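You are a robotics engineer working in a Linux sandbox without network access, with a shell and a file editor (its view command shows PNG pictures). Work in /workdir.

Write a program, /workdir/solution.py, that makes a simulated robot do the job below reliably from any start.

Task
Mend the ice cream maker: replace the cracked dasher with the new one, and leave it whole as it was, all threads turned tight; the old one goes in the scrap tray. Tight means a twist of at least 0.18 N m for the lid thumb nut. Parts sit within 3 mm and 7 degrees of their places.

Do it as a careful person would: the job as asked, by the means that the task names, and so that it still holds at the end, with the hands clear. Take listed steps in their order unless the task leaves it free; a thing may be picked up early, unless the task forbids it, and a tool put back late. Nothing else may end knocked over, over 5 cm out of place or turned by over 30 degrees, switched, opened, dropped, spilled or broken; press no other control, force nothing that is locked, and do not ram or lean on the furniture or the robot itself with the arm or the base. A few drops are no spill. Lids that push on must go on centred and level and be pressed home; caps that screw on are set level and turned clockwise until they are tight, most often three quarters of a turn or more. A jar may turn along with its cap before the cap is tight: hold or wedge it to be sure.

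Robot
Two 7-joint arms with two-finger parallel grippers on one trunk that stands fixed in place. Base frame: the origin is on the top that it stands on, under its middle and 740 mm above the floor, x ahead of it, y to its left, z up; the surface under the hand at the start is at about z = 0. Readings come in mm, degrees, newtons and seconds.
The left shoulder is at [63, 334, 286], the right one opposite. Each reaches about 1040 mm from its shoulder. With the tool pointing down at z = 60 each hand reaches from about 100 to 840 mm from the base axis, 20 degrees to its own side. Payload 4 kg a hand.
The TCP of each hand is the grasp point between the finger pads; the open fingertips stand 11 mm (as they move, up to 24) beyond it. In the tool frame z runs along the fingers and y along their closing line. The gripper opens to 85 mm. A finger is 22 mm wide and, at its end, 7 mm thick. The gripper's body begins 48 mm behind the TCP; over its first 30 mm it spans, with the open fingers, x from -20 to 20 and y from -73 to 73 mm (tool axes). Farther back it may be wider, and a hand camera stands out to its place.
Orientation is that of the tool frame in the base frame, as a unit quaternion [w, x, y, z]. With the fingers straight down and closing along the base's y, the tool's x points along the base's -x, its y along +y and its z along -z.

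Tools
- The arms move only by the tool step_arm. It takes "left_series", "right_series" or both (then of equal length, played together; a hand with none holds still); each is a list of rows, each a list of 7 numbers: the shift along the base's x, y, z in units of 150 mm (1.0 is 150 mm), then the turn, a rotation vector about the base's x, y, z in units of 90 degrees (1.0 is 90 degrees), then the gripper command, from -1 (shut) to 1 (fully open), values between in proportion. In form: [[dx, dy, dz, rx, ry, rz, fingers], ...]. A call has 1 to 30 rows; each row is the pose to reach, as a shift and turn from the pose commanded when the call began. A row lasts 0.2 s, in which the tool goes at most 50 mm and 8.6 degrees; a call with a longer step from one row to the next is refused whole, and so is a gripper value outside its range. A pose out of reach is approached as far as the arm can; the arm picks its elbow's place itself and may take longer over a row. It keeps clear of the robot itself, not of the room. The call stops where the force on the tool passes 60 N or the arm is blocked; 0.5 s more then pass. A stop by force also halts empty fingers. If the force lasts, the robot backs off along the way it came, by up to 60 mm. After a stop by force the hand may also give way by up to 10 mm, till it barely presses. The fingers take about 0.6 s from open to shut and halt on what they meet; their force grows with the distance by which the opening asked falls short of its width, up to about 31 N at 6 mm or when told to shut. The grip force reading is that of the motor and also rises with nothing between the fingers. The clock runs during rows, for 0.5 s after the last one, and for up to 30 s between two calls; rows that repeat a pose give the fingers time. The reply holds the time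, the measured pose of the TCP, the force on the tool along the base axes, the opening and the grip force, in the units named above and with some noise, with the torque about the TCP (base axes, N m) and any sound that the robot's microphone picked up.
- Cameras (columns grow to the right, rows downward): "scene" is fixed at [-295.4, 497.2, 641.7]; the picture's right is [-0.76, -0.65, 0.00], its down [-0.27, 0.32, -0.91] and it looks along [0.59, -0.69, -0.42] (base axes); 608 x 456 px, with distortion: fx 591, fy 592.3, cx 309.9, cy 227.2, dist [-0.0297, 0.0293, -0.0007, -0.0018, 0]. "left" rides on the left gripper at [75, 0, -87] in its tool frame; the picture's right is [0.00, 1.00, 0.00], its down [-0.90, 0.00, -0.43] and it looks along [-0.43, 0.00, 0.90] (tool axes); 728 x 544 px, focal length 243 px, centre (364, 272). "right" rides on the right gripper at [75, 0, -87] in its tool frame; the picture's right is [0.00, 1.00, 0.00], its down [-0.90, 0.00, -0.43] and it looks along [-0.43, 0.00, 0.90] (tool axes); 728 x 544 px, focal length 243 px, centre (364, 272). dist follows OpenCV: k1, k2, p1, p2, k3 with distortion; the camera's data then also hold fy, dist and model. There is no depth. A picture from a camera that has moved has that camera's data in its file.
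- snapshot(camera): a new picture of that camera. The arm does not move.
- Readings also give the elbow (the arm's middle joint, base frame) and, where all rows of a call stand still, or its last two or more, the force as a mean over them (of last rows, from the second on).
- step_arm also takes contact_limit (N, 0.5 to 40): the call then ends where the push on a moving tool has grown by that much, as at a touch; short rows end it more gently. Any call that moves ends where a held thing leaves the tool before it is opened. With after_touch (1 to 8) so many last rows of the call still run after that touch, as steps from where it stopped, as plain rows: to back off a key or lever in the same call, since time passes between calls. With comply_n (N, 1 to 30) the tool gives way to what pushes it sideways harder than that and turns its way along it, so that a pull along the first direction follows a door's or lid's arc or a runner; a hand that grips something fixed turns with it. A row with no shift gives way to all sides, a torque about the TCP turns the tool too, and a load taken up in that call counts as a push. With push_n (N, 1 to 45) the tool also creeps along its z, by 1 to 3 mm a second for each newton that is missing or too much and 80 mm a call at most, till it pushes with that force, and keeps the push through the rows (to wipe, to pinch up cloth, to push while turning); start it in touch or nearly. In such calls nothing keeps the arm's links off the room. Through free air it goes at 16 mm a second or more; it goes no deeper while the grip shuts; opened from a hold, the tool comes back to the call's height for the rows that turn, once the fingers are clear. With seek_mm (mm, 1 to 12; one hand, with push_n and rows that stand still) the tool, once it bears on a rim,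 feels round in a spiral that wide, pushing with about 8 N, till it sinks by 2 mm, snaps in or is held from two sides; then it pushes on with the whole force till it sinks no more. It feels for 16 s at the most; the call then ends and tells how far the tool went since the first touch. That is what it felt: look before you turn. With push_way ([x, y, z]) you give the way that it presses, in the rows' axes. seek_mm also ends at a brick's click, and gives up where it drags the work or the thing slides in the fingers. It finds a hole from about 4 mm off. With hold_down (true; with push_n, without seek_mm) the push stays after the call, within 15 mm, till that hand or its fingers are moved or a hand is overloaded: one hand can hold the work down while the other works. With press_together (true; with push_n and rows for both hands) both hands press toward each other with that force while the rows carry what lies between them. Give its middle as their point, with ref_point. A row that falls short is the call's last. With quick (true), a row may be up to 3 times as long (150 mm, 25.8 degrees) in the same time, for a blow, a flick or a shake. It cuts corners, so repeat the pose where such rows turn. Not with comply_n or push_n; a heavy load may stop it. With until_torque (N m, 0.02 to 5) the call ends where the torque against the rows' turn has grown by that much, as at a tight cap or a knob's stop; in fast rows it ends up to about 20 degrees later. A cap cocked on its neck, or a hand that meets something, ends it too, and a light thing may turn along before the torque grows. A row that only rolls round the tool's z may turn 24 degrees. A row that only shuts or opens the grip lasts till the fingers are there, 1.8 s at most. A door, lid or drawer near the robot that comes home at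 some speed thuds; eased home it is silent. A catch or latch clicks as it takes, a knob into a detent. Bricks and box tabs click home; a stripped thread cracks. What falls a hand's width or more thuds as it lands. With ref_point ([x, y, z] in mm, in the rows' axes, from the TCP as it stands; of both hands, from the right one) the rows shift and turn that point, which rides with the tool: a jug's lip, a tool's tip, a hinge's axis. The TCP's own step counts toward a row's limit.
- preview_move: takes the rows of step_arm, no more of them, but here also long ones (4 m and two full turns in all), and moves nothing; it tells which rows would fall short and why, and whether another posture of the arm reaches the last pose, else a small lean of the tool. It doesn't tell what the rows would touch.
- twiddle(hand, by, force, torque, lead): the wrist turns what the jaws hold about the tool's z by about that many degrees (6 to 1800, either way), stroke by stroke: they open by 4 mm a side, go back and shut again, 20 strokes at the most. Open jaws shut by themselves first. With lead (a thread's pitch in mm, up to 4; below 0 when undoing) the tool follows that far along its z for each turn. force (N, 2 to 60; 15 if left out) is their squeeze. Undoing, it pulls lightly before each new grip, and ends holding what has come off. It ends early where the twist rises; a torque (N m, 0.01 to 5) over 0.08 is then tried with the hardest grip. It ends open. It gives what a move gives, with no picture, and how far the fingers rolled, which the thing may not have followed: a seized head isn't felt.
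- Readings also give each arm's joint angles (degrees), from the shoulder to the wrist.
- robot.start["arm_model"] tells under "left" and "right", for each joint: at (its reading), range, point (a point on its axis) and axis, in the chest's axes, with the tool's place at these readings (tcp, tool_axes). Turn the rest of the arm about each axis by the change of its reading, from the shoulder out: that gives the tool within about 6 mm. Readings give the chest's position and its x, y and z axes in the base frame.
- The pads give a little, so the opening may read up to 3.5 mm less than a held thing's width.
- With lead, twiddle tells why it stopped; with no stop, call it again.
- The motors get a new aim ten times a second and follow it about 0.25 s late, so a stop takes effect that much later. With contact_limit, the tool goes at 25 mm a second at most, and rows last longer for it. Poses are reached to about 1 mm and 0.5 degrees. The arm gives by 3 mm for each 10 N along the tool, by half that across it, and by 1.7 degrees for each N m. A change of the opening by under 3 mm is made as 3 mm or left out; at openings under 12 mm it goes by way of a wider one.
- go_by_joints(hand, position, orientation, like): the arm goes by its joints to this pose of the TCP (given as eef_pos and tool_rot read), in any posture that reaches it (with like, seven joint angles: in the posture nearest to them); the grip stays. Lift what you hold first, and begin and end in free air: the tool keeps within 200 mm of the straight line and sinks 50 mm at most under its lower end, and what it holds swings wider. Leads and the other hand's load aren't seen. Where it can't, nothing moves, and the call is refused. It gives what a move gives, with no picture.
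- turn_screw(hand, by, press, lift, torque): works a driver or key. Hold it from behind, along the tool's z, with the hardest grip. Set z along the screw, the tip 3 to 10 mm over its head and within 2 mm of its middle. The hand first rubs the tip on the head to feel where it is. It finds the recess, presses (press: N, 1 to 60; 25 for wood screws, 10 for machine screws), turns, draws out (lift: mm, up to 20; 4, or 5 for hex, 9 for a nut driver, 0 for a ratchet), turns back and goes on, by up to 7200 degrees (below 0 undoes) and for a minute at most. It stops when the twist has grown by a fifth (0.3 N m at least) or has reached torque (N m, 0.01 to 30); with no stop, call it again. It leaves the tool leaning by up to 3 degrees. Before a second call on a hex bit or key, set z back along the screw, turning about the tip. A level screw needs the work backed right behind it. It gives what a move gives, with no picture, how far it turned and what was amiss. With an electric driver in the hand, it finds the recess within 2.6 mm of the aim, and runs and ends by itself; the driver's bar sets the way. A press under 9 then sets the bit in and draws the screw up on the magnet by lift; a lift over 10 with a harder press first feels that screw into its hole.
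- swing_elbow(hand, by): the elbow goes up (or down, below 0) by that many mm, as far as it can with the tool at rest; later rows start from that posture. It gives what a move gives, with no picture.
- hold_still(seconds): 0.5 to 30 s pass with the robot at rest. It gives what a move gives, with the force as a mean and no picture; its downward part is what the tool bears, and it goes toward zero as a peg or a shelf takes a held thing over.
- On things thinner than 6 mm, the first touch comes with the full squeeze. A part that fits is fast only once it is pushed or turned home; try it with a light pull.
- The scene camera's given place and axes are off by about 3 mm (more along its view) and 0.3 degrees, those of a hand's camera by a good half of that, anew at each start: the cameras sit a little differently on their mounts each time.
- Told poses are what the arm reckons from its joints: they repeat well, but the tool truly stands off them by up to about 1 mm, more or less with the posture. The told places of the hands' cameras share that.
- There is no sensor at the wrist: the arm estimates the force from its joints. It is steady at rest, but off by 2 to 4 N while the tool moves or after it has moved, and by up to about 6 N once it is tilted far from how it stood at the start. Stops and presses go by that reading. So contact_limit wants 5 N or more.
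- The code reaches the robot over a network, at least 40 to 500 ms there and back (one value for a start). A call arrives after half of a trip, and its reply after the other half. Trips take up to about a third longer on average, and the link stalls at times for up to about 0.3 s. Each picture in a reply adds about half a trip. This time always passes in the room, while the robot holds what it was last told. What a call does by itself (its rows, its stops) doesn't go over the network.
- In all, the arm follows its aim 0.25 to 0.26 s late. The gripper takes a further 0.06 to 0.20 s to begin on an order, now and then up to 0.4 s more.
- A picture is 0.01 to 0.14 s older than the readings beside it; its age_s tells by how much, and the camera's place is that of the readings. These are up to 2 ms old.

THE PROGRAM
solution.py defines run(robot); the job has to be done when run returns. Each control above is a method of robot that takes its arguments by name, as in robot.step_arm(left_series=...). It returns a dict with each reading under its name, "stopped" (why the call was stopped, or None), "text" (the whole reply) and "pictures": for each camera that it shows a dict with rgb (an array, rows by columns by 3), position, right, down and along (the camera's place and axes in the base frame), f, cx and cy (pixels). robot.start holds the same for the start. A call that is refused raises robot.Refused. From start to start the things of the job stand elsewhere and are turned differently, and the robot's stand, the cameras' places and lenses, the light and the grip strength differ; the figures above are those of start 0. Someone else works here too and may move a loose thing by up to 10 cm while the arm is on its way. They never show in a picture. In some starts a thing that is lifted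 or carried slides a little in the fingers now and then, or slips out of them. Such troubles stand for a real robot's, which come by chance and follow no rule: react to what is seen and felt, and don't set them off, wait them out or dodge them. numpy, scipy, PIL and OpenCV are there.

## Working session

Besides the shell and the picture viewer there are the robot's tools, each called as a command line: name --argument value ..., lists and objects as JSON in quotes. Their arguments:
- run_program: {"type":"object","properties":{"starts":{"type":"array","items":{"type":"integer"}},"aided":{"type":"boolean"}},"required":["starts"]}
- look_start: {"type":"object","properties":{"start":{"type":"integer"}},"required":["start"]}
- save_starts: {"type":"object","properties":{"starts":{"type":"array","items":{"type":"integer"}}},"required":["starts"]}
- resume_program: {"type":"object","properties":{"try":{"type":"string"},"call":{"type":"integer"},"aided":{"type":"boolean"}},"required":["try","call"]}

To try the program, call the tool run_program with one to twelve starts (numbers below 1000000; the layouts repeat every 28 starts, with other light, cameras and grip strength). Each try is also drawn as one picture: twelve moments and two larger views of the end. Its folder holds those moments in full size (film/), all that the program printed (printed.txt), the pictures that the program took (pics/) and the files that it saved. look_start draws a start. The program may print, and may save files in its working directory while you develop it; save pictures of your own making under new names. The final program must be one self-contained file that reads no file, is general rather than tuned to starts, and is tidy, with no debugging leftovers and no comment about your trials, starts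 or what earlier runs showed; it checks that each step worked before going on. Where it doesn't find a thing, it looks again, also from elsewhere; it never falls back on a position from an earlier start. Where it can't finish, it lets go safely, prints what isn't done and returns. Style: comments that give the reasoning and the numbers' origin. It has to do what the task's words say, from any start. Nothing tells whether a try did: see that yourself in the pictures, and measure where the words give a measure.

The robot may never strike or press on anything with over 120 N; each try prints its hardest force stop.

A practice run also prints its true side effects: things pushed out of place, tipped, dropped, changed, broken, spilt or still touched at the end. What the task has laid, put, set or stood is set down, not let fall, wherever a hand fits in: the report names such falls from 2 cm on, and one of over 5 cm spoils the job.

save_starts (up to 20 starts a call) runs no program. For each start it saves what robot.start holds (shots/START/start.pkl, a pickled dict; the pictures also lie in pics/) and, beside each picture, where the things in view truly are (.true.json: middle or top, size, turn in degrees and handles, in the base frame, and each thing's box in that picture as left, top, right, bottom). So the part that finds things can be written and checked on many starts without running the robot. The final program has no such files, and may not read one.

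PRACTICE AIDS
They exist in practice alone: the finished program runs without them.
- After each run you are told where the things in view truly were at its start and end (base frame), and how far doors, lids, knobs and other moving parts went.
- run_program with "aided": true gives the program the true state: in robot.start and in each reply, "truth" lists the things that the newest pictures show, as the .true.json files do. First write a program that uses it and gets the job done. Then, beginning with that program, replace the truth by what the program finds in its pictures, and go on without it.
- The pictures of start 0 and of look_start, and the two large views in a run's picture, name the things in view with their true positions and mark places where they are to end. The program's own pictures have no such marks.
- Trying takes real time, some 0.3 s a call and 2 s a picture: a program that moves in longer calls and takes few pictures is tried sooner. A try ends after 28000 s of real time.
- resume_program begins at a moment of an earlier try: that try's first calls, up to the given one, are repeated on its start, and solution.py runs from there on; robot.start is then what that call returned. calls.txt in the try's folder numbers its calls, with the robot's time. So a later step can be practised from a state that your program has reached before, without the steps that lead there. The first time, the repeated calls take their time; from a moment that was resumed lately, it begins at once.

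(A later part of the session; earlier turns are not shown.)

View /workdir/runs/026_start48/film.png

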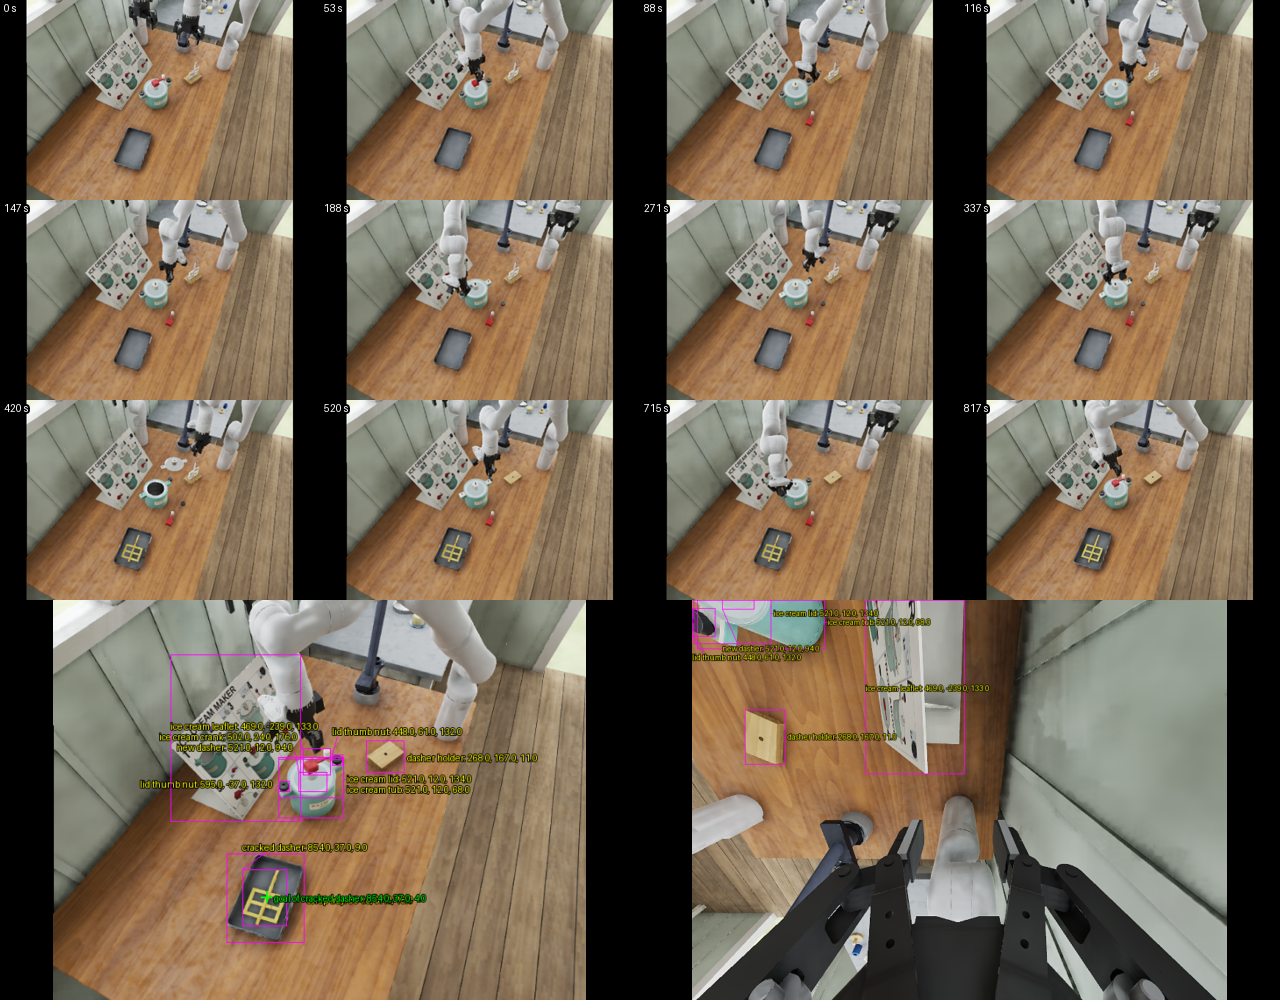

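```bash
cd /workdir; grep -n -A7 "rolled" runs/026_start48/log.txt | cut -c1-330; sed -n 355,362p runs/026_start48/log.txt | cut -c1-260; sed -n 130,138p runs/026_start48/log.txt | cut -c1-260
```

```text
291:232 598.3 l tighten<screw_on<step2 [447.8  62.  149.6] [ -0.3   0.2 155.3] f [-1.   1.2 -0.2] tz -0.18 gap 40.9 q [36 31  2 95 -1 53 -9] fingers rolled: 31.0 strokes: 2 stopped: the twist at the wrist rose to the torque asked for
292-233 600.0 l jaws<grip<wind [447.8  62.  149.6] [ -0.3   0.2 155.3] f [-0.8  1.7  0.5] tz -0.1 gap 26.7 q [36 31  2 95 -1 53 -9]
293-234 601.0 l roll<wind<tighten [447.8  62.1 149.5] [ -0.1   0.2 149.8] f [-1.5  0.5 -0.6] tz 0.18 gap 26.7 q [35 31  0 95  0 53 -4]
294-235 602.6 l jaws<release<screw_on [447.8  62.1 149.5] [ -0.2   0.2 149.1] f [-1.6  0.  -1.4] tz -0.23 gap 51.9 q [35 31  0 95  0 53 -4]
295-236 604.2 l release<screw_on<step2 [448.2  61.8 210.6] [ -0.1   0.3 149.1] f [-1.3 -1.7 -1.5] tz -0.25 gap 51.9 q [34 27  0 90  0 63 -4]
296-==== screw the second thumb nut tight call 236
297-237 607.7 l swing<travel<go [249.7 329.9 399.9] [   0.1   -0.1 -179.9] f [-0.7 -0.7  0. ] tz -0.14 gap 51.9 q [  0 -17   0 103   0  94   0]
298-238 610.1 r swing<swing<travel [ 383.3 -170.9  273.6] [  -0.1   -0.1 -142.3] f [-0.7 -0.5  0.3] tz 0.23 gap 60.0 q [ 26  10   0 102   0  68  12]
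--
338:275 713.3 r tighten<screw_on<step2 [595.  -36.8 149.9] [   0.     0.  -148.4] f [-0.9  0.3 -0.5] tz -0.04 gap 40.9 q [26 49 -6 61  5 70  0] fingers rolled: 36.0 strokes: 2 stopped: the twist at the wrist rose to the torque asked for
339-276 715.0 r jaws<grip<wind [595.  -36.8 149.9] [   0.     0.  -148.4] f [-1.1  0.7 -0.6] tz 0.07 gap 26.7 q [26 49 -6 61  5 70  0]
340-277 716.2 r roll<wind<tighten [595.  -36.8 149.8] [   0.     0.  -150.7] f [-3.3 -0.1  0.2] tz -0.19 gap 26.7 q [26 48 -5 61  4 70 -2] stopped in row 1 (right hand): the torque grew by the amount asked; the commanded pose is now the measured one
341-278 717.9 r jaws<release<screw_on [595.  -36.8 149.8] [   0.    0. -150.] f [-2.8 -0.7  0. ] tz 0.09 gap 51.9 q [26 48 -6 61  4 70 -1]
342-279 719.6 r release<screw_on<step2 [594.8 -37.1 210.6] [   0.     0.1 -150. ] f [-2.   0.2 -0.8] tz -0.18 gap 51.9 q [26 46 -6 55  4 79 -1]
343-==== put on the crank call 279
344-280 722.4 r swing<swing<travel [ 464.6 -226.2  364.8] [   1.3   -0.1 -164.6] f [-2.2 -0.2  0.8] tz -0.07 gap 51.9 q [14 14 -2 79  2 86  0]
345-281 724.8 r swing<swing<travel [ 249.4 -330.9  399.4] [  -0.2    0.  -179.9] f [-1.9  0.  -1.3] tz 0.22 gap 51.9 q [  0 -17   1 103   0  94   1]
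290 741.8 l pick<take<insert [640.1 150.2  87.5] [   0.1    0.1 -179.7] f [-2.7 -0.3 -0.5] tz -0.17 gap 0.0 q [ 17  52   0  67   0  62 -17] stopped in row 2 (left hand): the held thing left the tool; the commanded pose is now the measured one
!!!! TROUBLE the crank slipped out of the fingers
291 743.5 l jaws<back_off<attempt [640.2 150.2  87.5] [   0.1    0.1 -179.7] f [-2.6 -0.4 -0.4] tz -0.18 gap 24.1 q [ 17  52   0  67   0  62 -17]
292 750.1 l feel<back_off<attempt [640.  150.2 228.2] [   0.1    0.1 -179.5] f [-3.6  1.1 -2. ] tz -0.09 gap 24.1 q [ 17  45   0  54   0  81 -17]
293 752.0 l swing<travel<go [561.8 228.3 330.9] [  0.1   0.  180. ] f [-1.7  0.4  0.3] tz -0.14 gap 24.1 q [ 11  28   0  65   0  87 -11]
294 753.8 l jaws<look_at<search [561.9 228.2 329.9] [  0.1   0.  180. ] f [-2.3 -0.6 -0.8] tz 0.03 gap 85.3 q [ 11  28   0  65   0  87 -11]
295 LOOK look034.png left look<look_at<search
296 757.1 l swing<travel<go [561.8  72.3 329.9] [ -0.1  -0.3 134.8] f [-2.3  0.5 -2.1] tz 0.02 gap 85.3 q [27 37 -1 50  1 93 18]
103 285.6 r jaws<grip<pick [521.8  11.1 150.9] [   0.1    0.2 -124.3] f [-0.3 -1.2  0.9] tz 0.03 gap 36.0 q [36 43  0 72  0 65 19]
104 288.3 r feel<pick<lay_aside [521.6  11.2 201.4] [   0.1    0.2 -124.3] f [-2.9  0.   0.9] tz -0.01 gap 0.0 q [36 40  0 67  0 72 19] stopped in row 11 (right hand): the held thing left the tool; the commanded pose is now the measured one
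!!!! TROUBLE the lid slipped out of the fingers
105 289.7 r jaws<back_off<attempt [521.7  11.3 201.5] [   0.1    0.2 -124.3] f [-3.   0.3  0.5] tz -0.05 gap 24.1 q [36 41  0 67  0 72 19]
106 293.4 r feel<back_off<attempt [521.1  11.1 269.7] [   0.1    0.2 -124.3] f [-1.9  0.9  0.4] tz -0.04 gap 24.1 q [36 38 -1 58  0 83 19]
107 295.5 r swing<travel<go [411.6  10.6 330. ] [  -0.1   -0.1 -134.9] f [0.  0.2 2. ] tz 0.02 gap 24.1 q [44 25  0 70  0 85  1]
108 297.4 r jaws<look_at<search [411.5  11.5 329.8] [  -0.2   -0.2 -134.9] f [-0.8  0.2  0.7] tz -0.01 gap 85.3 q [44 25  0 70  0 85  1]
109 LOOK look012.png right look<look_at<search
110 300.7 r swing<travel<go [522.1 -98.9 330. ] [   0.1   -0.2 -179.9] f [-1.3  0.1  0.6] tz 0.17 gap 85.3 q [ 27  29   0  64   0  88 -26]
```

run_program --starts '[16,19,21,23,24,25,26,27]' --aided true

```text
start 16: the program ran to its end; ended at 809 s after 352 calls; force stops 0; side effects: none; picture: runs/027_start16/film.png
truly, at the start (base frame, mm): ice cream tub middle [240.0, -137.0, 68.0], turned -80.0 degrees; new dasher middle [241.0, -328.0, 82.0], turned -107.0 degrees; ice cream lid middle [240.0, -137.0, 134.0], turned -80.0 degrees; ice cream crank middle [244.0, -159.0, 176.0], turned -80.0 degrees; lid thumb nut middle [225.0, -50.0, 132.0], turned -80.0 degrees; lid thumb nut middle [255.0, -223.0, 132.0], turned -80.0 degrees; cracked dasher middle [240.0, -137.0, 94.0], turned -80.0 degrees; scrap top [465.0, 196.0, 4.0], turned -107.0 degrees; ice cream leaflet middle [531.0, -175.0, 133.0], turned -72.0 degrees; dasher holder middle [241.0, -328.0, 11.0], turned -107.0 degrees; scrap tray middle [465.0, 196.0, 15.0], turned -107.0 degrees
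truly, at the end (base frame, mm): ice cream tub middle [240.0, -137.0, 68.0], turned -80.0 degrees; new dasher middle [240.0, -136.0, 94.0], turned -80.0 degrees; ice cream lid middle [240.0, -137.0, 134.0], turned -80.0 degrees; ice cream crank middle [244.0, -159.0, 176.0], turned -80.0 degrees; lid thumb nut middle [225.0, -50.0, 132.0], turned -133.0 degrees; lid thumb nut middle [254.0, -223.0, 132.0], turned -127.0 degrees; cracked dasher middle [463.0, 191.0, 9.0], turned -17.0 degrees; scrap top [465.0, 196.0, 4.0], turned -107.0 degrees; dasher holder middle [241.0, -328.0, 11.0], turned -107.0 degrees; ice cream leaflet middle [531.0, -175.0, 133.0], turned -72.0 degrees
Trying to lay the cracked dasher in the scrap tray: the cracked dasher slipped out of the fingers.
Trying to put on the crank: the crank slipped out of the fingers.
t 808.6

start 19: the program ran to its end; ended at 618 s after 282 calls; force stops 0; side effects: none; picture: runs/027_start19/film.png
truly, at the start (base frame, mm): ice cream tub middle [317.0, -168.0, 68.0], turned -61.0 degrees; new dasher middle [285.0, -412.0, 82.0], turned -65.0 degrees; ice cream lid middle [317.0, -168.0, 134.0], turned -61.0 degrees; ice cream crank middle [328.0, -187.0, 176.0], turned -61.0 degrees; lid thumb nut middle [274.0, -91.0, 132.0], turned -61.0 degrees; lid thumb nut middle [360.0, -244.0, 132.0], turned -61.0 degrees; cracked dasher middle [317.0, -168.0, 94.0], turned -61.0 degrees; scrap top [313.0, 196.0, 4.0], turned -112.0 degrees; scrap tray middle [313.0, 196.0, 15.0], turned -112.0 degrees; dasher holder middle [285.0, -412.0, 11.0], turned -65.0 degrees; ice cream leaflet middle [646.0, -158.0, 133.0], turned -84.0 degrees
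truly, at the end (base frame, mm): ice cream tub middle [317.0, -167.0, 68.0], turned -59.0 degrees; new dasher middle [316.0, -167.0, 94.0], turned -60.0 degrees; ice cream lid middle [316.0, -167.0, 134.0], turned -59.0 degrees; ice cream crank middle [327.0, -187.0, 176.0], turned -60.0 degrees; lid thumb nut middle [272.0, -92.0, 131.0], turned -72.0 degrees; lid thumb nut middle [362.0, -243.0, 132.0], turned 176.0 degrees; cracked dasher middle [312.0, 194.0, 9.0], turned -22.0 degrees; scrap top [313.0, 196.0, 4.0], turned -112.0 degrees; dasher holder middle [285.0, -412.0, 11.0], turned -65.0 degrees; ice cream leaflet middle [646.0, -158.0, 133.0], turned -84.0 degrees; scrap tray middle [313.0, 196.0, 15.0], turned -112.0 degrees
t 618.3

start 21: the program ran to its end; ended at 630 s after 274 calls; force stops 0; side effects: none; picture: runs/027_start21/film.png
truly, at the start (base frame, mm): ice cream tub middle [529.0, 43.0, 68.0], turned 138.0 degrees; new dasher middle [256.0, 144.0, 82.0], turned -178.0 degrees; ice cream lid middle [529.0, 43.0, 134.0], turned 138.0 degrees; ice cream crank middle [512.0, 59.0, 176.0], turned 138.0 degrees; lid thumb nut middle [594.0, -15.0, 132.0], turned 138.0 degrees; lid thumb nut middle [463.0, 102.0, 132.0], turned 138.0 degrees; cracked dasher middle [529.0, 43.0, 94.0], turned 138.0 degrees; scrap top [827.0, -2.0, 4.0], turned 176.0 degrees; ice cream leaflet middle [489.0, -263.0, 133.0], turned -175.0 degrees; dasher holder middle [256.0, 144.0, 11.0], turned -178.0 degrees
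truly, at the end (base frame, mm): ice cream tub middle [529.0, 43.0, 68.0], turned 138.0 degrees; new dasher middle [529.0, 43.0, 94.0], turned -42.0 degrees; ice cream lid middle [529.0, 43.0, 134.0], turned 138.0 degrees; ice cream crank middle [513.0, 58.0, 176.0], turned 138.0 degrees; lid thumb nut middle [594.0, -16.0, 131.0], turned 73.0 degrees; lid thumb nut middle [463.0, 102.0, 132.0], turned 83.0 degrees; cracked dasher middle [827.0, -2.0, 9.0], turned -94.0 degrees; scrap top [827.0, -2.0, 4.0], turned 176.0 degrees; ice cream leaflet middle [489.0, -263.0, 133.0], turned -175.0 degrees; dasher holder middle [256.0, 144.0, 11.0], turned -178.0 degrees; scrap tray middle [827.0, -2.0, 15.0], turned 176.0 degrees
t 629.5

start 23: the program ran to its end; ended at 971 s after 403 calls; force stops 0; side effects: none; picture: runs/027_start23/film.png
truly, at the start (base frame, mm): ice cream tub middle [212.0, -60.0, 68.0], turned -140.0 degrees; new dasher middle [313.0, -368.0, 82.0], turned -93.0 degrees; ice cream lid middle [212.0, -60.0, 134.0], turned -140.0 degrees; ice cream crank middle [195.0, -74.0, 176.0], turned -140.0 degrees; lid thumb nut middle [279.0, -3.0, 132.0], turned -140.0 degrees; lid thumb nut middle [145.0, -116.0, 132.0], turned -140.0 degrees; cracked dasher middle [212.0, -60.0, 94.0], turned -140.0 degrees; scrap top [445.0, 254.0, 4.0], turned -82.0 degrees; ice cream leaflet middle [511.0, -179.0, 133.0], turned -96.0 degrees; scrap tray middle [445.0, 254.0, 15.0], turned -82.0 degrees
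truly, at the end (base frame, mm): ice cream tub middle [212.0, -59.0, 68.0], turned -140.0 degrees; new dasher middle [212.0, -59.0, 94.0], turned 39.0 degrees; ice cream lid middle [212.0, -59.0, 134.0], turned -141.0 degrees; ice cream crank middle [195.0, -72.0, 176.0], turned -141.0 degrees; lid thumb nut middle [280.0, -3.0, 131.0], turned 77.0 degrees; lid thumb nut middle [144.0, -115.0, 131.0], turned 113.0 degrees; cracked dasher middle [447.0, 255.0, 9.0], turned 8.0 degrees; scrap top [445.0, 254.0, 4.0], turned -82.0 degrees; ice cream leaflet middle [511.0, -179.0, 133.0], turned -96.0 degrees; dasher holder middle [312.0, -368.0, 11.0], turned -93.0 degrees; scrap tray middle [445.0, 254.0, 15.0], turned -82.0 degrees
Trying to take off the lid: the left arm has no free way.
Trying to take off the lid: the left arm has no free way.
Trying to take off the lid: the left arm has no free way.
Trying to lay the cracked dasher in the scrap tray: the cracked dasher is not where it was.
Trying to lay the cracked dasher in the scrap tray: the cracked dasher is not where it was.
Trying to lay the cracked dasher in the scrap tray: the cracked dasher is not where it was.
Trying to lay the cracked dasher in the scrap tray: the cracked dasher is not where it was.
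Trying to lay the cracked dasher in the scrap tray: the cracked dasher is not where it was.
Trying to lay the cracked dasher in the scrap tray: the cracked dasher is not where it was.
Trying to lay the cracked dasher in the scrap tray: the cracked dasher is not where it was.
Trying to lay the cracked dasher in the scrap tray: the cracked dasher is not where it was.
t 971.4

start 24: the program ran to its end; ended at 279 s after 107 calls; force stops 0; side effects: none; picture: runs/027_start24/film.png
truly, at the start (base frame, mm): ice cream tub middle [230.0, -176.0, 68.0], turned -136.0 degrees; new dasher middle [321.0, -424.0, 82.0], turned -116.0 degrees; ice cream lid middle [230.0, -176.0, 134.0], turned -136.0 degrees; ice cream crank middle [214.0, -192.0, 176.0], turned -136.0 degrees; lid thumb nut middle [293.0, -115.0, 132.0], turned -136.0 degrees; lid thumb nut middle [167.0, -237.0, 132.0], turned -136.0 degrees; cracked dasher middle [230.0, -176.0, 94.0], turned -136.0 degrees; scrap top [304.0, 129.0, 4.0], turned -126.0 degrees; ice cream leaflet middle [550.0, -192.0, 133.0], turned -91.0 degrees; dasher holder middle [321.0, -424.0, 11.0], turned -116.0 degrees; scrap tray middle [304.0, 129.0, 15.0], turned -126.0 degrees
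truly, at the end (base frame, mm): ice cream tub middle [230.0, -176.0, 68.0], turned -136.0 degrees; new dasher middle [321.0, -424.0, 82.0], turned -116.0 degrees; ice cream lid middle [230.0, -176.0, 134.0], turned -136.0 degrees; ice cream crank middle [347.0, -60.0, 23.0], turned 180.0 degrees; lid thumb nut middle [293.0, -115.0, 132.0], turned -136.0 degrees; lid thumb nut middle [167.0, -237.0, 132.0], turned -136.0 degrees; cracked dasher middle [230.0, -176.0, 94.0], turned -136.0 degrees; scrap top [304.0, 129.0, 4.0], turned -126.0 degrees; dasher holder middle [321.0, -424.0, 11.0], turned -116.0 degrees; ice cream leaflet middle [550.0, -192.0, 133.0], turned -91.0 degrees
Trying to take off the first thumb nut: the left arm fell short of its aim.
Trying to take off the first thumb nut: the left arm fell short of its aim.
Trying to take off the first thumb nut: the left arm fell short of its aim.
Trying to take off the first thumb nut: the left arm fell short of its aim.
Trying to take off the first thumb nut: the left arm fell short of its aim.
Trying to take off the first thumb nut: the left arm fell short of its aim.
Trying to take off the first thumb nut: the left arm fell short of its aim.
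Trying to take off the first thumb nut: the left arm fell short of its aim.
Trying to take off the first thumb nut: the left arm fell short of its aim.
Not done: take off the first thumb nut; take off the second thumb nut; take off the lid; lay the cracked dasher in the scrap tray; put in the new dasher; put on the lid; screw the first thumb nut tight; screw the second thumb nut tight; put on the crank.
t 278.4

start 25: the program ran to its end; ended at 695 s after 301 calls; force stops 0; side effects: none; picture: runs/027_start25/film.png
truly, at the start (base frame, mm): ice cream tub middle [228.0, -197.0, 68.0], turned -15.0 degrees; new dasher middle [211.0, -415.0, 82.0], turned -76.0 degrees; ice cream lid middle [228.0, -197.0, 134.0], turned -15.0 degrees; ice cream crank middle [250.0, -203.0, 176.0], turned -15.0 degrees; lid thumb nut middle [143.0, -173.0, 132.0], turned -15.0 degrees; lid thumb nut middle [313.0, -220.0, 132.0], turned -15.0 degrees; cracked dasher middle [228.0, -197.0, 94.0], turned -15.0 degrees; scrap top [241.0, 42.0, 4.0], turned -101.0 degrees; ice cream leaflet middle [482.0, -200.0, 133.0], turned -86.0 degrees; dasher holder middle [211.0, -415.0, 11.0], turned -76.0 degrees
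truly, at the end (base frame, mm): ice cream tub middle [227.0, -196.0, 68.0], turned -16.0 degrees; new dasher middle [226.0, -197.0, 94.0], turned -15.0 degrees; ice cream lid middle [226.0, -196.0, 134.0], turned -15.0 degrees; ice cream crank middle [248.0, -202.0, 176.0], turned -15.0 degrees; lid thumb nut middle [142.0, -173.0, 132.0], turned -33.0 degrees; lid thumb nut middle [312.0, -220.0, 132.0], turned -100.0 degrees; cracked dasher middle [230.0, 44.0, 9.0], turned -35.0 degrees; scrap top [241.0, 42.0, 4.0], turned -101.0 degrees; ice cream leaflet middle [482.0, -200.0, 133.0], turned -86.0 degrees; dasher holder middle [211.0, -415.0, 11.0], turned -76.0 degrees; scrap tray middle [241.0, 42.0, 15.0], turned -101.0 degrees
t 695.2

start 26: the program ran to its end; ended at 702 s after 294 calls; force stops 0; side effects: none; picture: runs/027_start26/film.png
truly, at the start (base frame, mm): ice cream tub middle [288.0, -82.0, 68.0], turned -149.0 degrees; new dasher middle [189.0, -380.0, 82.0], turned -127.0 degrees; ice cream lid middle [288.0, -82.0, 134.0], turned -149.0 degrees; ice cream crank middle [269.0, -94.0, 176.0], turned -149.0 degrees; lid thumb nut middle [364.0, -37.0, 132.0], turned -149.0 degrees; lid thumb nut middle [213.0, -127.0, 132.0], turned -149.0 degrees; cracked dasher middle [288.0, -82.0, 94.0], turned -149.0 degrees; scrap top [321.0, 256.0, 4.0], turned -90.0 degrees; ice cream leaflet middle [538.0, 6.0, 133.0], turned -91.0 degrees; scrap tray middle [321.0, 256.0, 15.0], turned -90.0 degrees
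truly, at the end (base frame, mm): ice cream tub middle [288.0, -82.0, 68.0], turned -149.0 degrees; new dasher middle [288.0, -82.0, 94.0], turned 31.0 degrees; ice cream lid middle [287.0, -82.0, 134.0], turned -149.0 degrees; ice cream crank middle [268.0, -93.0, 176.0], turned -149.0 degrees; lid thumb nut middle [363.0, -37.0, 132.0], turned 159.0 degrees; lid thumb nut middle [212.0, -127.0, 131.0], turned 153.0 degrees; cracked dasher middle [321.0, 256.0, 9.0], turned 180.0 degrees; scrap top [321.0, 256.0, 4.0], turned -90.0 degrees; ice cream leaflet middle [538.0, 6.0, 133.0], turned -91.0 degrees; dasher holder middle [189.0, -380.0, 11.0], turned -127.0 degrees; scrap tray middle [321.0, 256.0, 15.0], turned -90.0 degrees
Trying to lay the cracked dasher in the scrap tray: the scrap tray has moved.
Trying to lay the cracked dasher in the scrap tray: the scrap tray has moved.
t 702.4

start 27: the program ran to its end; ended at 647 s after 272 calls; force stops 0; side effects: none; picture: runs/027_start27/film.png
truly, at the start (base frame, mm): ice cream tub middle [317.0, -217.0, 68.0], turned -37.0 degrees; new dasher middle [243.0, -457.0, 82.0], turned -113.0 degrees; ice cream lid middle [317.0, -217.0, 134.0], turned -37.0 degrees; ice cream crank middle [335.0, -231.0, 176.0], turned -37.0 degrees; lid thumb nut middle [247.0, -164.0, 132.0], turned -37.0 degrees; lid thumb nut middle [387.0, -270.0, 132.0], turned -37.0 degrees; cracked dasher middle [317.0, -217.0, 94.0], turned -37.0 degrees; scrap top [458.0, 149.0, 4.0], turned -73.0 degrees; scrap tray middle [458.0, 149.0, 15.0], turned -73.0 degrees; dasher holder middle [243.0, -457.0, 11.0], turned -113.0 degrees; ice cream leaflet middle [590.0, -226.0, 133.0], turned -98.0 degrees
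truly, at the end (base frame, mm): ice cream tub middle [316.0, -218.0, 68.0], turned -38.0 degrees; new dasher middle [316.0, -218.0, 94.0], turned -38.0 degrees; ice cream lid middle [317.0, -218.0, 134.0], turned -38.0 degrees; ice cream crank middle [335.0, -232.0, 176.0], turned -38.0 degrees; lid thumb nut middle [247.0, -164.0, 131.0], turned -120.0 degrees; lid thumb nut middle [386.0, -272.0, 132.0], turned -115.0 degrees; cracked dasher middle [459.0, 148.0, 9.0], turned 17.0 degrees; scrap top [458.0, 149.0, 4.0], turned -73.0 degrees; ice cream leaflet middle [590.0, -226.0, 133.0], turned -98.0 degrees; dasher holder middle [243.0, -457.0, 11.0], turned -113.0 degrees
t 646.4
```

```bash
cd /workdir/dev; bash brief.sh 027 | cut -c1-170; grep -n -m1 -B8 -A3 "TROUBLE" ../runs/027_start24/log.txt | cut -c1-420
```

```text
## 027_start16 ['cpu 71.829797451']
    lay the cracked dasher in the scrap tray call 114  the cracked dasher slipped out of the fingers
    016 find cracked dasher 0.72 [ 239.9 -137.3   19.1] true-est [ 0.2  0.6 -0.9] yaw -80/99.9 tilt 9/9.2
    019 find cracked dasher 0.65 [ 239.5 -137.    18.9] true-est [-0.3  0.6 -0.6] yaw -80/100.0 tilt 9/9.7
    021 follow scrap tray True 0.62 moved [-2.4 -4.7 -0.3] [0.  0.  0.3] true-est [1.9 4.8 0.3] yaw -107/-107.5 tilt 0/0.0
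    022 follow scrap tray True 0.60 moved [ 0.2  0.1 -0. ] [0.  0.  0.2] true-est [1.7 4.7 0.3] yaw -107/-107.4 tilt 0/0.0
    put on the crank call 312  the crank slipped out of the fingers
    035 find crank 0.87 [257.8  56.6   5.4] true-est [-0.8 -0.2  1.1] yaw -149/-149.1 tilt 18/18.0
    038 find crank 0.84 [257.7  56.6   5.4] true-est [-0.7 -0.3  1.1] yaw -149/-149.2 tilt 18/18.0
    040 follow crank True 0.71 moved [-0.  0.  0.] [-0.  -0.  -0.1] true-est [ 0.1 -0.4  0.9] yaw -80/-80.4 tilt 0/0.2
    rolled ['60', '60', '60', '60', '60', '60', '60', '60', '60', '60', '60', '60', '60', '60', '47', '27'] set()
## 027_start19 ['cpu 44.58346057999999']
    rolled ['38', '47'] set()
## 027_start21 ['cpu 46.18124831']
    001 find scrap tray 0.63 [828.1  -0.8  -0. ]
    001 find scrap tray 0.65 [828.2  -0.8  -0. ]
    rolled ['31', '27'] set()
## 027_start23 ['cpu 147.102053546']
    take off the lid call 101  the left arm has no free way
    take off the lid call 101  the left arm has no free way
    014 follow cracked dasher False 0.57 moved [0. 0. 0.] [0. 0. 0.] true-est [-1.  -0.4 -0.8] yaw -140/-140.0 tilt 0/0.0
    lay the cracked dasher in the scrap tray call 120  the cracked dasher is not where it was
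    016 find cracked dasher 0.60 [212.2 -59.1  18.1] true-est [-0.2 -0.9 -0.8] yaw -140/-139.8 tilt 0/0.0
    019 find cracked dasher 0.66 [212.3 -58.7  18.1] true-est [-0.3 -1.3 -0.8] yaw -140/-139.9 tilt 0/0.0
    020 follow cracked dasher False 0.58 moved [0. 0. 0.] [0. 0. 0.] true-est [-0.2 -1.  -0.9] yaw -140/-139.7 tilt 0/0.0
    lay the cracked dasher in the scrap tray call 120  the cracked dasher is not where it was
    022 find cracked dasher 0.79 [211.8 -58.8  18.1] true-est [ 0.2 -1.2 -0.9] yaw -140/-139.9 tilt 0/0.0
    025 find cracked dasher 0.68 [212.5 -59.   18.1] true-est [-0.5 -1.  -0.9] yaw -140/-139.6 tilt 0/0.0
    026 follow cracked dasher False 0.57 moved [0. 0. 0.] [0. 0. 0.] true-est [-0.6 -1.5 -0.9] yaw -140/-139.8 tilt 0/0.0
    lay the cracked dasher in the scrap tray call 120  the cracked dasher is not where it was
    028 find cracked dasher 0.67 [212.3 -59.   18.1] true-est [-0.3 -1.  -0.9] yaw -140/-139.8 tilt 0/0.0
    031 find cracked dasher 0.61 [212.6 -59.1  18.1] true-est [-0.6 -0.9 -0.9] yaw -140/-139.6 tilt 0/0.0
    032 follow cracked dasher False 0.55 moved [0. 0. 0.] [0. 0. 0.] true-est [-0.6 -0.6 -0.9] yaw -140/-139.5 tilt 0/0.0
    lay the cracked dasher in the scrap tray call 120  the cracked dasher is not where it was
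    034 find cracked dasher 0.74 [212.2 -59.2  18.1] true-est [-0.2 -0.8 -0.9] yaw -140/-139.7 tilt 0/0.0
    037 find cracked dasher 0.68 [212.3 -59.1  18.1] true-est [-0.3 -0.9 -0.9] yaw -140/-139.7 tilt 0/0.0
    038 follow cracked dasher False 0.59 moved [0. 0. 0.] [0. 0. 0.] true-est [-0.1 -1.3 -0.9] yaw -140/-139.8 tilt 0/0.0
    lay the cracked dasher in the scrap tray call 120  the cracked dasher is not where it was
    040 find cracked dasher 0.78 [212.6 -58.4  18.1] true-est [-0.6 -1.6 -0.9] yaw -140/-139.8 tilt 0/0.0
    043 find cracked dasher 0.60 [212.2 -58.7  18.1] true-est [-0.2 -1.3 -0.9] yaw -140/-139.9 tilt 0/0.0
    044 follow cracked dasher False 0.59 moved [0. 0. 0.] [0. 0. 0.] true-est [-0.4 -1.  -0.8] yaw -140/-139.8 tilt 0/0.0
    lay the cracked dasher in the scrap tray call 120  the cracked dasher is not where it was
    046 find cracked dasher 0.72 [213.  -59.1  18.1] true-est [-1.  -0.9 -0.8] yaw -140/-139.5 tilt 0/0.0
    049 find cracked dasher 0.71 [212.9 -59.2  18.1] true-est [-0.9 -0.8 -0.8] yaw -140/-139.7 tilt 0/0.0
    050 follow cracked dasher False 0.58 moved [0. 0. 0.] [0. 0. 0.] true-est [-0.4 -0.8 -0.8] yaw -140/-139.7 tilt 0/0.0
    lay the cracked dasher in the scrap tray call 120  the cracked dasher is not where it was
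    052 find cracked dasher 0.62 [212.2 -59.1  18.1] true-est [-0.2 -0.9 -0.8] yaw -140/-139.8 tilt 0/0.0
    055 find cracked dasher 0.67 [212.5 -59.1  18.1] true-est [-0.5 -0.9 -0.8] yaw -140/-139.7 tilt 0/0.0
    056 follow cracked dasher False 0.58 moved [0. 0. 0.] [0. 0. 0.] true-est [-1.1 -1.1 -0.8] yaw -140/-139.9 tilt 0/0.0
    lay the cracked dasher in the scrap tray call 120  the cracked dasher is not where it was
    058 find cracked dasher 0.70 [212.5 -58.4  18.1] true-est [-0.5 -1.6 -0.8] yaw -140/-139.8 tilt 0/0.0
    061 find cracked dasher 0.67 [212.9 -59.3  18.1] true-est [-0.9 -0.7 -0.8] yaw -140/-139.5 tilt 0/0.0
    put on the crank call 376 nudges 1
    rolled ['34', '38'] set()
## 027_start24 ['cpu 34.603680055999995']
    take off the first thumb nut call 23  the left arm fell short of its aim
    take off the first thumb nut call 23  the left arm fell short of its aim
    take off the first thumb nut call 23  the left arm fell short of its aim
    take off the first thumb nut call 23  the left arm fell short of its aim
    take off the first thumb nut call 23  the left arm fell short of its aim
    take off the first thumb nut call 23  the left arm fell short of its aim
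    take off the first thumb nut call 23  the left arm fell short of its aim
    take off the first thumb nut call 23  the left arm fell short of its aim
    take off the first thumb nut call 23  the left arm fell short of its aim
    rolled [] set()
## 027_start25 ['cpu 48.770538373']
    001 find dasher holder 0.67 [ 211. -415.    0.]
    001 find dasher holder 0.67 [ 211. -415.    0.]
    016 follow scrap tray True 0.83 moved [ 2.1  3.2 -0.1] [0.  0.  0.1] true-est [ 0.3 -3.8  0.1] yaw -101/78.9 tilt 0/0.0
    017 follow scrap tray True 0.84 moved [-0.1 -0.2 -0. ] [0.  0.  0.1] true-est [ 0.4 -3.6  0.1] yaw -101/79.0 tilt 0/0.0
    rolled ['21', '22'] set()
## 027_start26 ['cpu 49.083575338']
    014 follow cracked dasher True 0.70 moved [-0.1 -0.   0. ] [-0.1 -0.1  0. ] true-est [ 0.9 -0.  -0.8] yaw -149/-149.3 tilt 0/0.2
    015 follow scrap tray True 0.60 moved [ -0.2 -17.6   0.6] [ 0.   0.  -0.5] true-est [-0.2 15.8 -0.6] yaw -90/-90.4 tilt 0/0.0
    lay the cracked dasher in the scrap tray call 116  the scrap tray has moved
    016 follow scrap tray True 0.72 moved [ 0.2 15.4  0.5] [0.  0.  0.1] true-est [-0.4  0.4 -1.2] yaw -90/-90.3 tilt 0/0.0
    lay the cracked dasher in the scrap tray call 116  the scrap tray has moved
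    rolled ['36', '37'] set()
## 027_start27 ['cpu 43.810953971']
    001 find dasher holder 0.61 [ 244.2 -456.7    0. ]
    001 find dasher holder 0.61 [ 244.2 -456.7    0. ]
    rolled ['21', '27'] set()
42- 27  84.7 l swing<swing<travel [ 167.6 -237.9  204.5] [   0.     0.2 -165.4] f [-0.8  0.   1.5] tz -0.14 gap 85.1 q [ 79  41  -1  65   1  74 -94]
43- 28 LOOK look005.png left look<inspect<approach
44-      follow tub True 0.89 moved [ 0.1 -0.4  0. ] [ 0.   0.  -0.4] true-est [-0.3  0.3  0.5] yaw -136/-135.9 tilt 0/0.0
45-      follow first thumb nut True 0.88 moved [-0.  0. -0.] [-0.2 -0.  -0. ] true-est [-0.1  0.5  1. ] yaw -136/-135.9 tilt 0/0.2
46- 29  87.2 l move<approach<pick [ 167.  -237.3  194.4] [   0.1    0.2 -166. ] f [-0.9  0.1  3.5] tz -0.01 gap 52.5 q [ 79  41  -1  67   1  72 -94]
47- 30  90.0 l feel<approach<pick [ 167.2 -237.4  148.9] [   0.1    0.2 -166. ] f [-0.8  0.7  2.5] tz -0.07 gap 52.5 q [ 79  44  -1  71   1  65 -94]
48- 31  91.3 l jaws<wind<unscrew [ 167.2 -237.4  149.1] [   0.1    0.2 -166. ] f [-0.9  0.7  2.4] tz -0.08 gap 40.3 q [ 79  44  -1  71   1  65 -94]
49- 32  93.8 l roll<wind<unscrew [ 167.5 -237.4  149.3] [-0.1 -0.2 88.1] f [-1.3 -1.7  2.2] tz -0.11 gap 40.3 q [ 66  47 -26  70  21  68  -1] left hand out of reach, approached as far as the arm can: row 9 (row 9: the arm would meet the other arm; shor
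50:!!!! TROUBLE the left arm fell short of its aim
51- 33  99.5 l feel<back_off<attempt [ 166.8 -237.3  270.3] [-0.1 -0.2 88.2] f [-2.5 -0.6  0.6] tz -0.21 gap 40.3 q [ 67  42 -27  56  18  86   2]
52- 34 101.2 l travel<go<approach [ 166.6 -237.6  350.4] [-0.1 -0.1 88.2] f [-0.7 -0.9  1. ] tz -0.18 gap 40.3 q [ 70  42 -27  41  18 100   4]
53- 35 107.0 l swing<travel<go [ 165.8 -237.9  334.2] [  -0.1   -0.2 -165.9] f [-2.1  0.6  1. ] tz -0.2 gap 40.3 q [ 79  39  -1  45   0  96 -94]
```

```bash
cd /workdir; sed -n 36,42p runs/027_start24/log.txt | cut -c1-200;  sed -n 49p runs/027_start24/log.txt | cut -c150-; grep -n "out of reach" runs/027_start24/log.txt | cut -c1-330 | tail -3; grep -n -B6 -A6 -m1 "no free way" runs/027_start23/log.txt | cut -c1-200; grep -n -A40 "screw the first" runs/027_start16/log.txt | cut -c1-210
```

```text
 23 LOOK look004.png right look<inspect<set_down
      follow crank True 0.89 moved [0.  0.2 0. ] [0.  0.  0.4] true-est [-0.6 -0.   1.5] yaw 180/-179.6 tilt 0/0.0
==== take off the first thumb nut call 23
 24  75.6 r swing<swing<travel [ 412.7 -311.1  259. ] [ -0.1  -0.  162.6] f [ 1.3 -0.4  0.2] tz 0.01 gap 56.4 q [  3   9   0 106   0  65 -20]
 25  78.1 r swing<swing<travel [ 239.7 -456.   399.9] [ -0.1  -0.  145.3] f [ 2.3  0.  -1.2] tz 0.13 gap 56.4 q [-33 -13   2 101   0  92   0]
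 26  81.4 l swing<swing<travel [367.4  73.8 353.6] [  -0.1   -0.1 -173. ] f [-0.4  0.7  1.9] tz -0.21 gap 85.1 q [ 37  12  -3  84   1  84 -47]
 27  84.7 l swing<swing<travel [ 167.6 -237.9  204.5] [   0.     0.2 -165.4] f [-0.8  0.   1.5] tz -0.14 gap 85.1 q [ 79  41  -1  65   1  74 -94]
out of reach, approached as far as the arm can: row 9 (row 9: the arm would meet the other arm; shor
123: 88 232.7 l roll<wind<unscrew [ 167.  -237.5  149.4] [ 0.  -0.3 88.1] f [-1.3 -0.3  1.9] tz -0.1 gap 40.3 q [76 44 -6 70  4 66 10] left hand out of reach, approached as far as the arm can: row 2 (row 2: the arm would meet the other arm; shor
136: 98 255.9 l roll<wind<unscrew [ 167.2 -236.8  149.6] [-0.2 -0.  88.1] f [-0.7  0.1  2.5] tz -0.28 gap 40.3 q [ 70  46 -19  70  15  67   3] left hand out of reach, approached as far as the arm can: row 7 (row 7: the arm would meet the other arm; shor
147:106 272.8 l roll<wind<unscrew [ 167.1 -236.9  149.7] [-0.2 -0.  87.8] f [-0.2  1.5  1.3] tz -0.36 gap 40.3 q [76 44 -6 71  5 65 10] left hand out of reach, approached as far as the arm can: row 2 (row 2: the arm would meet the other arm; shor
132-      follow lid True 0.93 moved [ 0. -0.  0.] [0.3 0.3 0. ] true-est [ 0.2  0.4 -0.1] yaw -140/-139.9 tilt 0/0.4
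133-106 256.2 l move<approach<pick [211.6 -59.5 196. ] [  0.2   0.  160. ] f [-0.5  0.2  3.3] tz 0.35 gap 60.5 q [ 68  22  -1 102   0  57 -49]
134-107 258.8 l feel<approach<pick [211.6 -59.4 150.8] [  0.2   0.  160. ] f [-0.2 -0.2  2.9] tz 0.45 gap 60.5 q [ 68  25  -1 106   0  49 -49]
135-108 260.6 l jaws<grip<pick [211.6 -59.4 151.1] [  0.2   0.  160. ] f [-0.2  0.2  3.7] tz 0.42 gap 35.9 q [ 68  25  -1 106   0  49 -49]
136-109 263.6 l feel<pick<lay_aside [212.1 -58.9 206.7] [  0.2   0.  160. ] f [ 0.2  0.8 -0.5] tz 0.1 gap 35.9 q [ 67  21  -2 101   0  58 -49]
137-110 264.6 l pick<lay_aside<take_off [212.  -59.2 250.8] [  0.2   0.  160. ] f [ 0.5 -0.1  0.5] tz 0.09 gap 35.9 q [ 67  18  -2  96   0  66 -49]
138:!!!! TROUBLE the left arm has no free way
139-111 267.4 l feel<back_off<attempt [211.8 -59.3 269.9] [  0.2   0.  160. ] f [-0.6  1.   0.5] tz 0.2 gap 35.9 q [ 67  17  -2  93   0  70 -49]
140-!!!! TROUBLE the left arm has no free way
141-112 273.9 l swing<swing<travel [426.3 184.6 173.3] [  0.3   0.1 162.5] f [ 1.  -1.3  0.6] tz 0.34 gap 35.9 q [ 20  21  -1 108   0  51  -4]
142-113 277.0 l swing<swing<travel [369.7 479.7  96.2] [  0.   -0.1 164.8] f [0.7 0.1 1. ] tz 0.14 gap 35.9 q [-26  24   0 123   0  33  41]
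143-114 LOOK look012.png left look<bring<set_down
144-      follow lid True 0.94 moved [ 0.3 -0.  -3.7] [0.2 0.3 0.7] true-est [-0.1  0.4 -0.5] yaw -135/-134.5 tilt 0/0.4
253:==== screw the first thumb nut tight call 197
254-198 442.9 r travel<go<approach [ 239.4 -137.5  250.8] [  -0.    -0.1 -140.3] f [ 0.6  0.2 -0.4] tz -0.33 gap 60.1 q [ 47  -2   1 120   0  62  -7]
255-199 445.3 r swing<travel<go [159.5 120.7  82.7] [ -0.2  -0.1 -89.8] f [1.  0.9 1.1] tz 0.0 gap 60.1 q [ 76  36  -2 101   1  43  12]
256-200 446.5 r jaws<approach<pick [160.3 120.1  83.7] [ -0.2  -0.1 -89.8] f [0.9 1.3 1.7] tz -0.04 gap 85.3 q [ 76  36  -2 101   1  43  12]
257-201 LOOK look029.png right look<inspect<approach
258-      follow first thumb nut True 0.85 moved [-0.1 -0.1  0. ] [ 0.  0. -0.] true-est [ 0.3 -0.1  1. ] yaw -89/-90.0 tilt 0/0.0
259-202 448.2 r move<approach<pick [159.7 119.5  74.1] [ -0.2  -0.1 -89.9] f [-0.7  1.2  1. ] tz 0.03 gap 51.8 q [ 76  37  -2 102   1  41  12]
260-203 450.8 r feel<approach<pick [159.5 119.9  27.9] [ -0.2  -0.1 -89.8] f [0.  1.1 0.6] tz -0.13 gap 51.8 q [ 76  42  -2 103   2  35  12]
261-204 452.2 r jaws<grip<pick [159.5 120.   28.2] [ -0.2  -0.1 -89.8] f [-0.1  1.   0.6] tz -0.13 gap 28.1 q [ 76  42  -2 103   2  35  12]
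262-205 453.4 r feel<pick<take [159.5 119.7  43.7] [ -0.2  -0.1 -89.8] f [0.2 1.6 0.7] tz -0.24 gap 28.1 q [ 76  41  -2 103   2  37  12]
263-206 454.4 r pick<take<insert [159.7 119.8  88.2] [ -0.2  -0.1 -89.9] f [-0.5  1.   1.7] tz -0.26 gap 28.1 q [ 76  36  -2 101   2  43  11]
264-207 457.3 r swing<travel<go [ 254.5 -222.9  244.5] [  -0.2    0.3 -120. ] f [ 0.   1.  -0.1] tz -0.27 gap 28.1 q [ 28  -8   0 126   0  62  32]
265-208 458.6 r swing<travel<go [ 255.2 -223.6  204.2] [  -0.2    0.3 -119.9] f [ 0.8 -0.2  0.6] tz -0.09 gap 28.1 q [ 28  -4   0 131   0  52  32]
266-209 LOOK look030.png right look<bring<insert
267-      follow first thumb nut True 0.81 moved [-0.  -0.1  0.3] [-0.1  0.1  0. ] true-est [-0.2  0.5  1. ] yaw -119/-119.9 tilt 0/0.3
268-      follow tub True 0.91 moved [0.3 0.4 0.5] [ 0.   0.  -0.1] true-est [-0.2 -0.5 -0.1] yaw -80/-80.2 tilt 0/0.0
269-210 460.0 r move<insert<screw_on [ 255.  -223.5  204.4] [  -0.2    0.3 -119.9] f [ 0.9 -0.2  0.6] tz -0.1 gap 28.1 q [ 28  -4   0 131   0  52  32]
270-211 460.7 r move<insert<screw_on [ 254.5 -223.2  169. ] [  -0.2    0.3 -119.9] f [0.1 0.4 0.8] tz -0.21 gap 27.4 q [ 28   1   0 136   0  43  32]
271-212 463.6 r feel<insert<screw_on [ 255.  -223.7  151.6] [  -0.2    0.1 -119.9] f [0.  0.5 1.7] tz -0.28 gap 27.4 q [ 28   3   0 138   0  39  32] TOUCH
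272-213 464.8 r jaws<screw_on<step2 [ 255.  -223.7  151.5] [  -0.2    0.1 -119.9] f [-0.4  0.4  1.2] tz -0.27 gap 40.0 q [ 28   3   0 138   0  39  32]
273-214 465.6 r move<screw_on<step2 [ 255.3 -222.5  152.9] [  -0.2    0.3 -119.9] f [-0.1  1.2  1.1] tz -0.29 gap 40.0 q [ 28   3   0 138   0  39  32]
274-215 466.6 r jaws<wind<screw_on [ 255.  -222.7  152.7] [  -0.2    0.1 -119.9] f [-0.1  1.1  1.1] tz -0.29 gap 40.0 q [ 28   3   0 138   0  39  32]
275-216 469.4 r roll<wind<screw_on [ 255.4 -222.9  152.8] [0.1 0.1 8.9] f [-0.5  0.1  0.5] tz -0.42 gap 40.0 q [-35  13 -72 136  19  41 138]
276-217 470.6 r jaws<grip<wind [ 255.5 -223.3  153.1] [0.1 0.1 8.8] f [-0.1 -0.9  1.1] tz -0.41 gap 27.7 q [-35  13 -72 136  19  41 138]
277-218 477.1 r roll<wind<screw_on [ 254.8 -223.3  152.5] [  0.1   0.1 161.2] f [-0.9  0.4  0.8] tz 0.05 gap 27.7 q [ -1   5 -31 137   4  39 -52] stopped in row 17 (right hand): the torque grew by the amount as
278-219 478.3 r jaws<tighten<screw_on [ 254.8 -223.2  152.4] [  0.1   0.1 161.5] f [-0.6  0.8  0.9] tz 0.04 gap 40.3 q [ -1   5 -31 137   4  39 -52]
279-220 480.1 r roll<tighten<screw_on [ 254.7 -223.   152.4] [   0.3    0.1 -131.3] f [1.1 0.5 1.9] tz -0.23 gap 40.3 q [ -7   5 -38 137   5  39  14]
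280-221 486.5 r tighten<screw_on<step2 [ 255.2 -223.4  152.3] [  0.1   0.2 168.6] f [-1.5  1.8  1.3] tz -0.35 gap 41.8 q [  0   5 -30 137   4  39 -45] fingers rolled: 60.0 strokes: 1
281-222 487.5 r jaws<tighten<screw_on [ 255.2 -223.4  152.3] [  0.1   0.2 168.6] f [-1.4  1.7  1.4] tz -0.36 gap 41.8 q [  0   5 -30 137   4  39 -45]
282-223 489.1 r roll<tighten<screw_on [ 255.3 -223.5  152.3] [   0.    0. -131.] f [-0.3  1.   0.3] tz -0.28 gap 41.8 q [-18   7 -50 136   8  39  11]
283-224 495.5 r tighten<screw_on<step2 [ 255.2 -223.4  152.3] [  0.    0.  168.7] f [ 0.2  0.  -0.1] tz -0.36 gap 41.8 q [ -1   5 -31 137   4  39 -44] fingers rolled: 60.0 strokes: 1
284-225 496.4 r jaws<tighten<screw_on [ 255.2 -223.4  152.3] [  0.    0.  168.7] f [ 0.3 -0.1 -0.1] tz -0.36 gap 41.8 q [ -1   5 -31 137   4  39 -44]
285-226 498.0 r roll<tighten<screw_on [ 254.7 -223.4  152.3] [  -0.    -0.1 -131.1] f [-0.6 -0.2  0.7] tz -0.4 gap 41.8 q [-21   8 -53 136   9  40  10]
286-227 504.4 r tighten<screw_on<step2 [ 255.  -223.4  152.2] [  0.   -0.1 168.7] f [-0.1  1.2  0.9] tz -0.14 gap 41.8 q [ -4   5 -34 137   4  39 -45] fingers rolled: 60.0 strokes: 1
287-228 505.4 r jaws<tighten<screw_on [ 255.  -223.4  152.2] [  0.   -0.1 168.7] f [0.  1.2 0.8] tz -0.15 gap 41.8 q [ -4   5 -34 137   4  39 -45]
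288-229 507.0 r roll<tighten<screw_on [ 255.  -223.4  152.2] [   0.1   -0.  -131.1] f [-0.4 -0.3 -0.4] tz -0.23 gap 41.8 q [-19   7 -51 136   9  39  10]
289-230 513.4 r tighten<screw_on<step2 [ 255.3 -223.4  152. ] [  0.1   0.  168.6] f [-1.7  0.7 -0.1] tz -0.2 gap 41.8 q [ -3   5 -34 137   5  39 -45] fingers rolled: 60.0 strokes: 1
290-231 514.7 r jaws<grip<tighten [ 255.3 -223.5  152. ] [  0.1  -0.1 168.6] f [-1.7  0.1  0.5] tz -0.19 gap 28.1 q [ -3   5 -34 137   5  39 -45]
291-232 515.9 r holds<tighten<screw_on [ 255.2 -223.5  152. ] [  0.1  -0.1 168.6] f [-1.7  0.2  0.1] tz -0.2 gap 28.1 q [ -3   5 -34 137   5  39 -45]
292-233 517.3 r holds<tighten<screw_on [ 254.8 -223.5  152.1] [  0.2  -0.1 168.6] f [ -1.8   2.4 -10. ] tz -0.22 gap 28.1 q [ -3   5 -34 137   5  39 -45]
293-234 518.1 r holds<tighten<screw_on [ 255.  -223.6  152. ] [  0.1  -0.1 168.6] f [-1.9  0.4  0.1] tz -0.2 gap 28.1 q [ -3   5 -34 137   5  39 -45]
```

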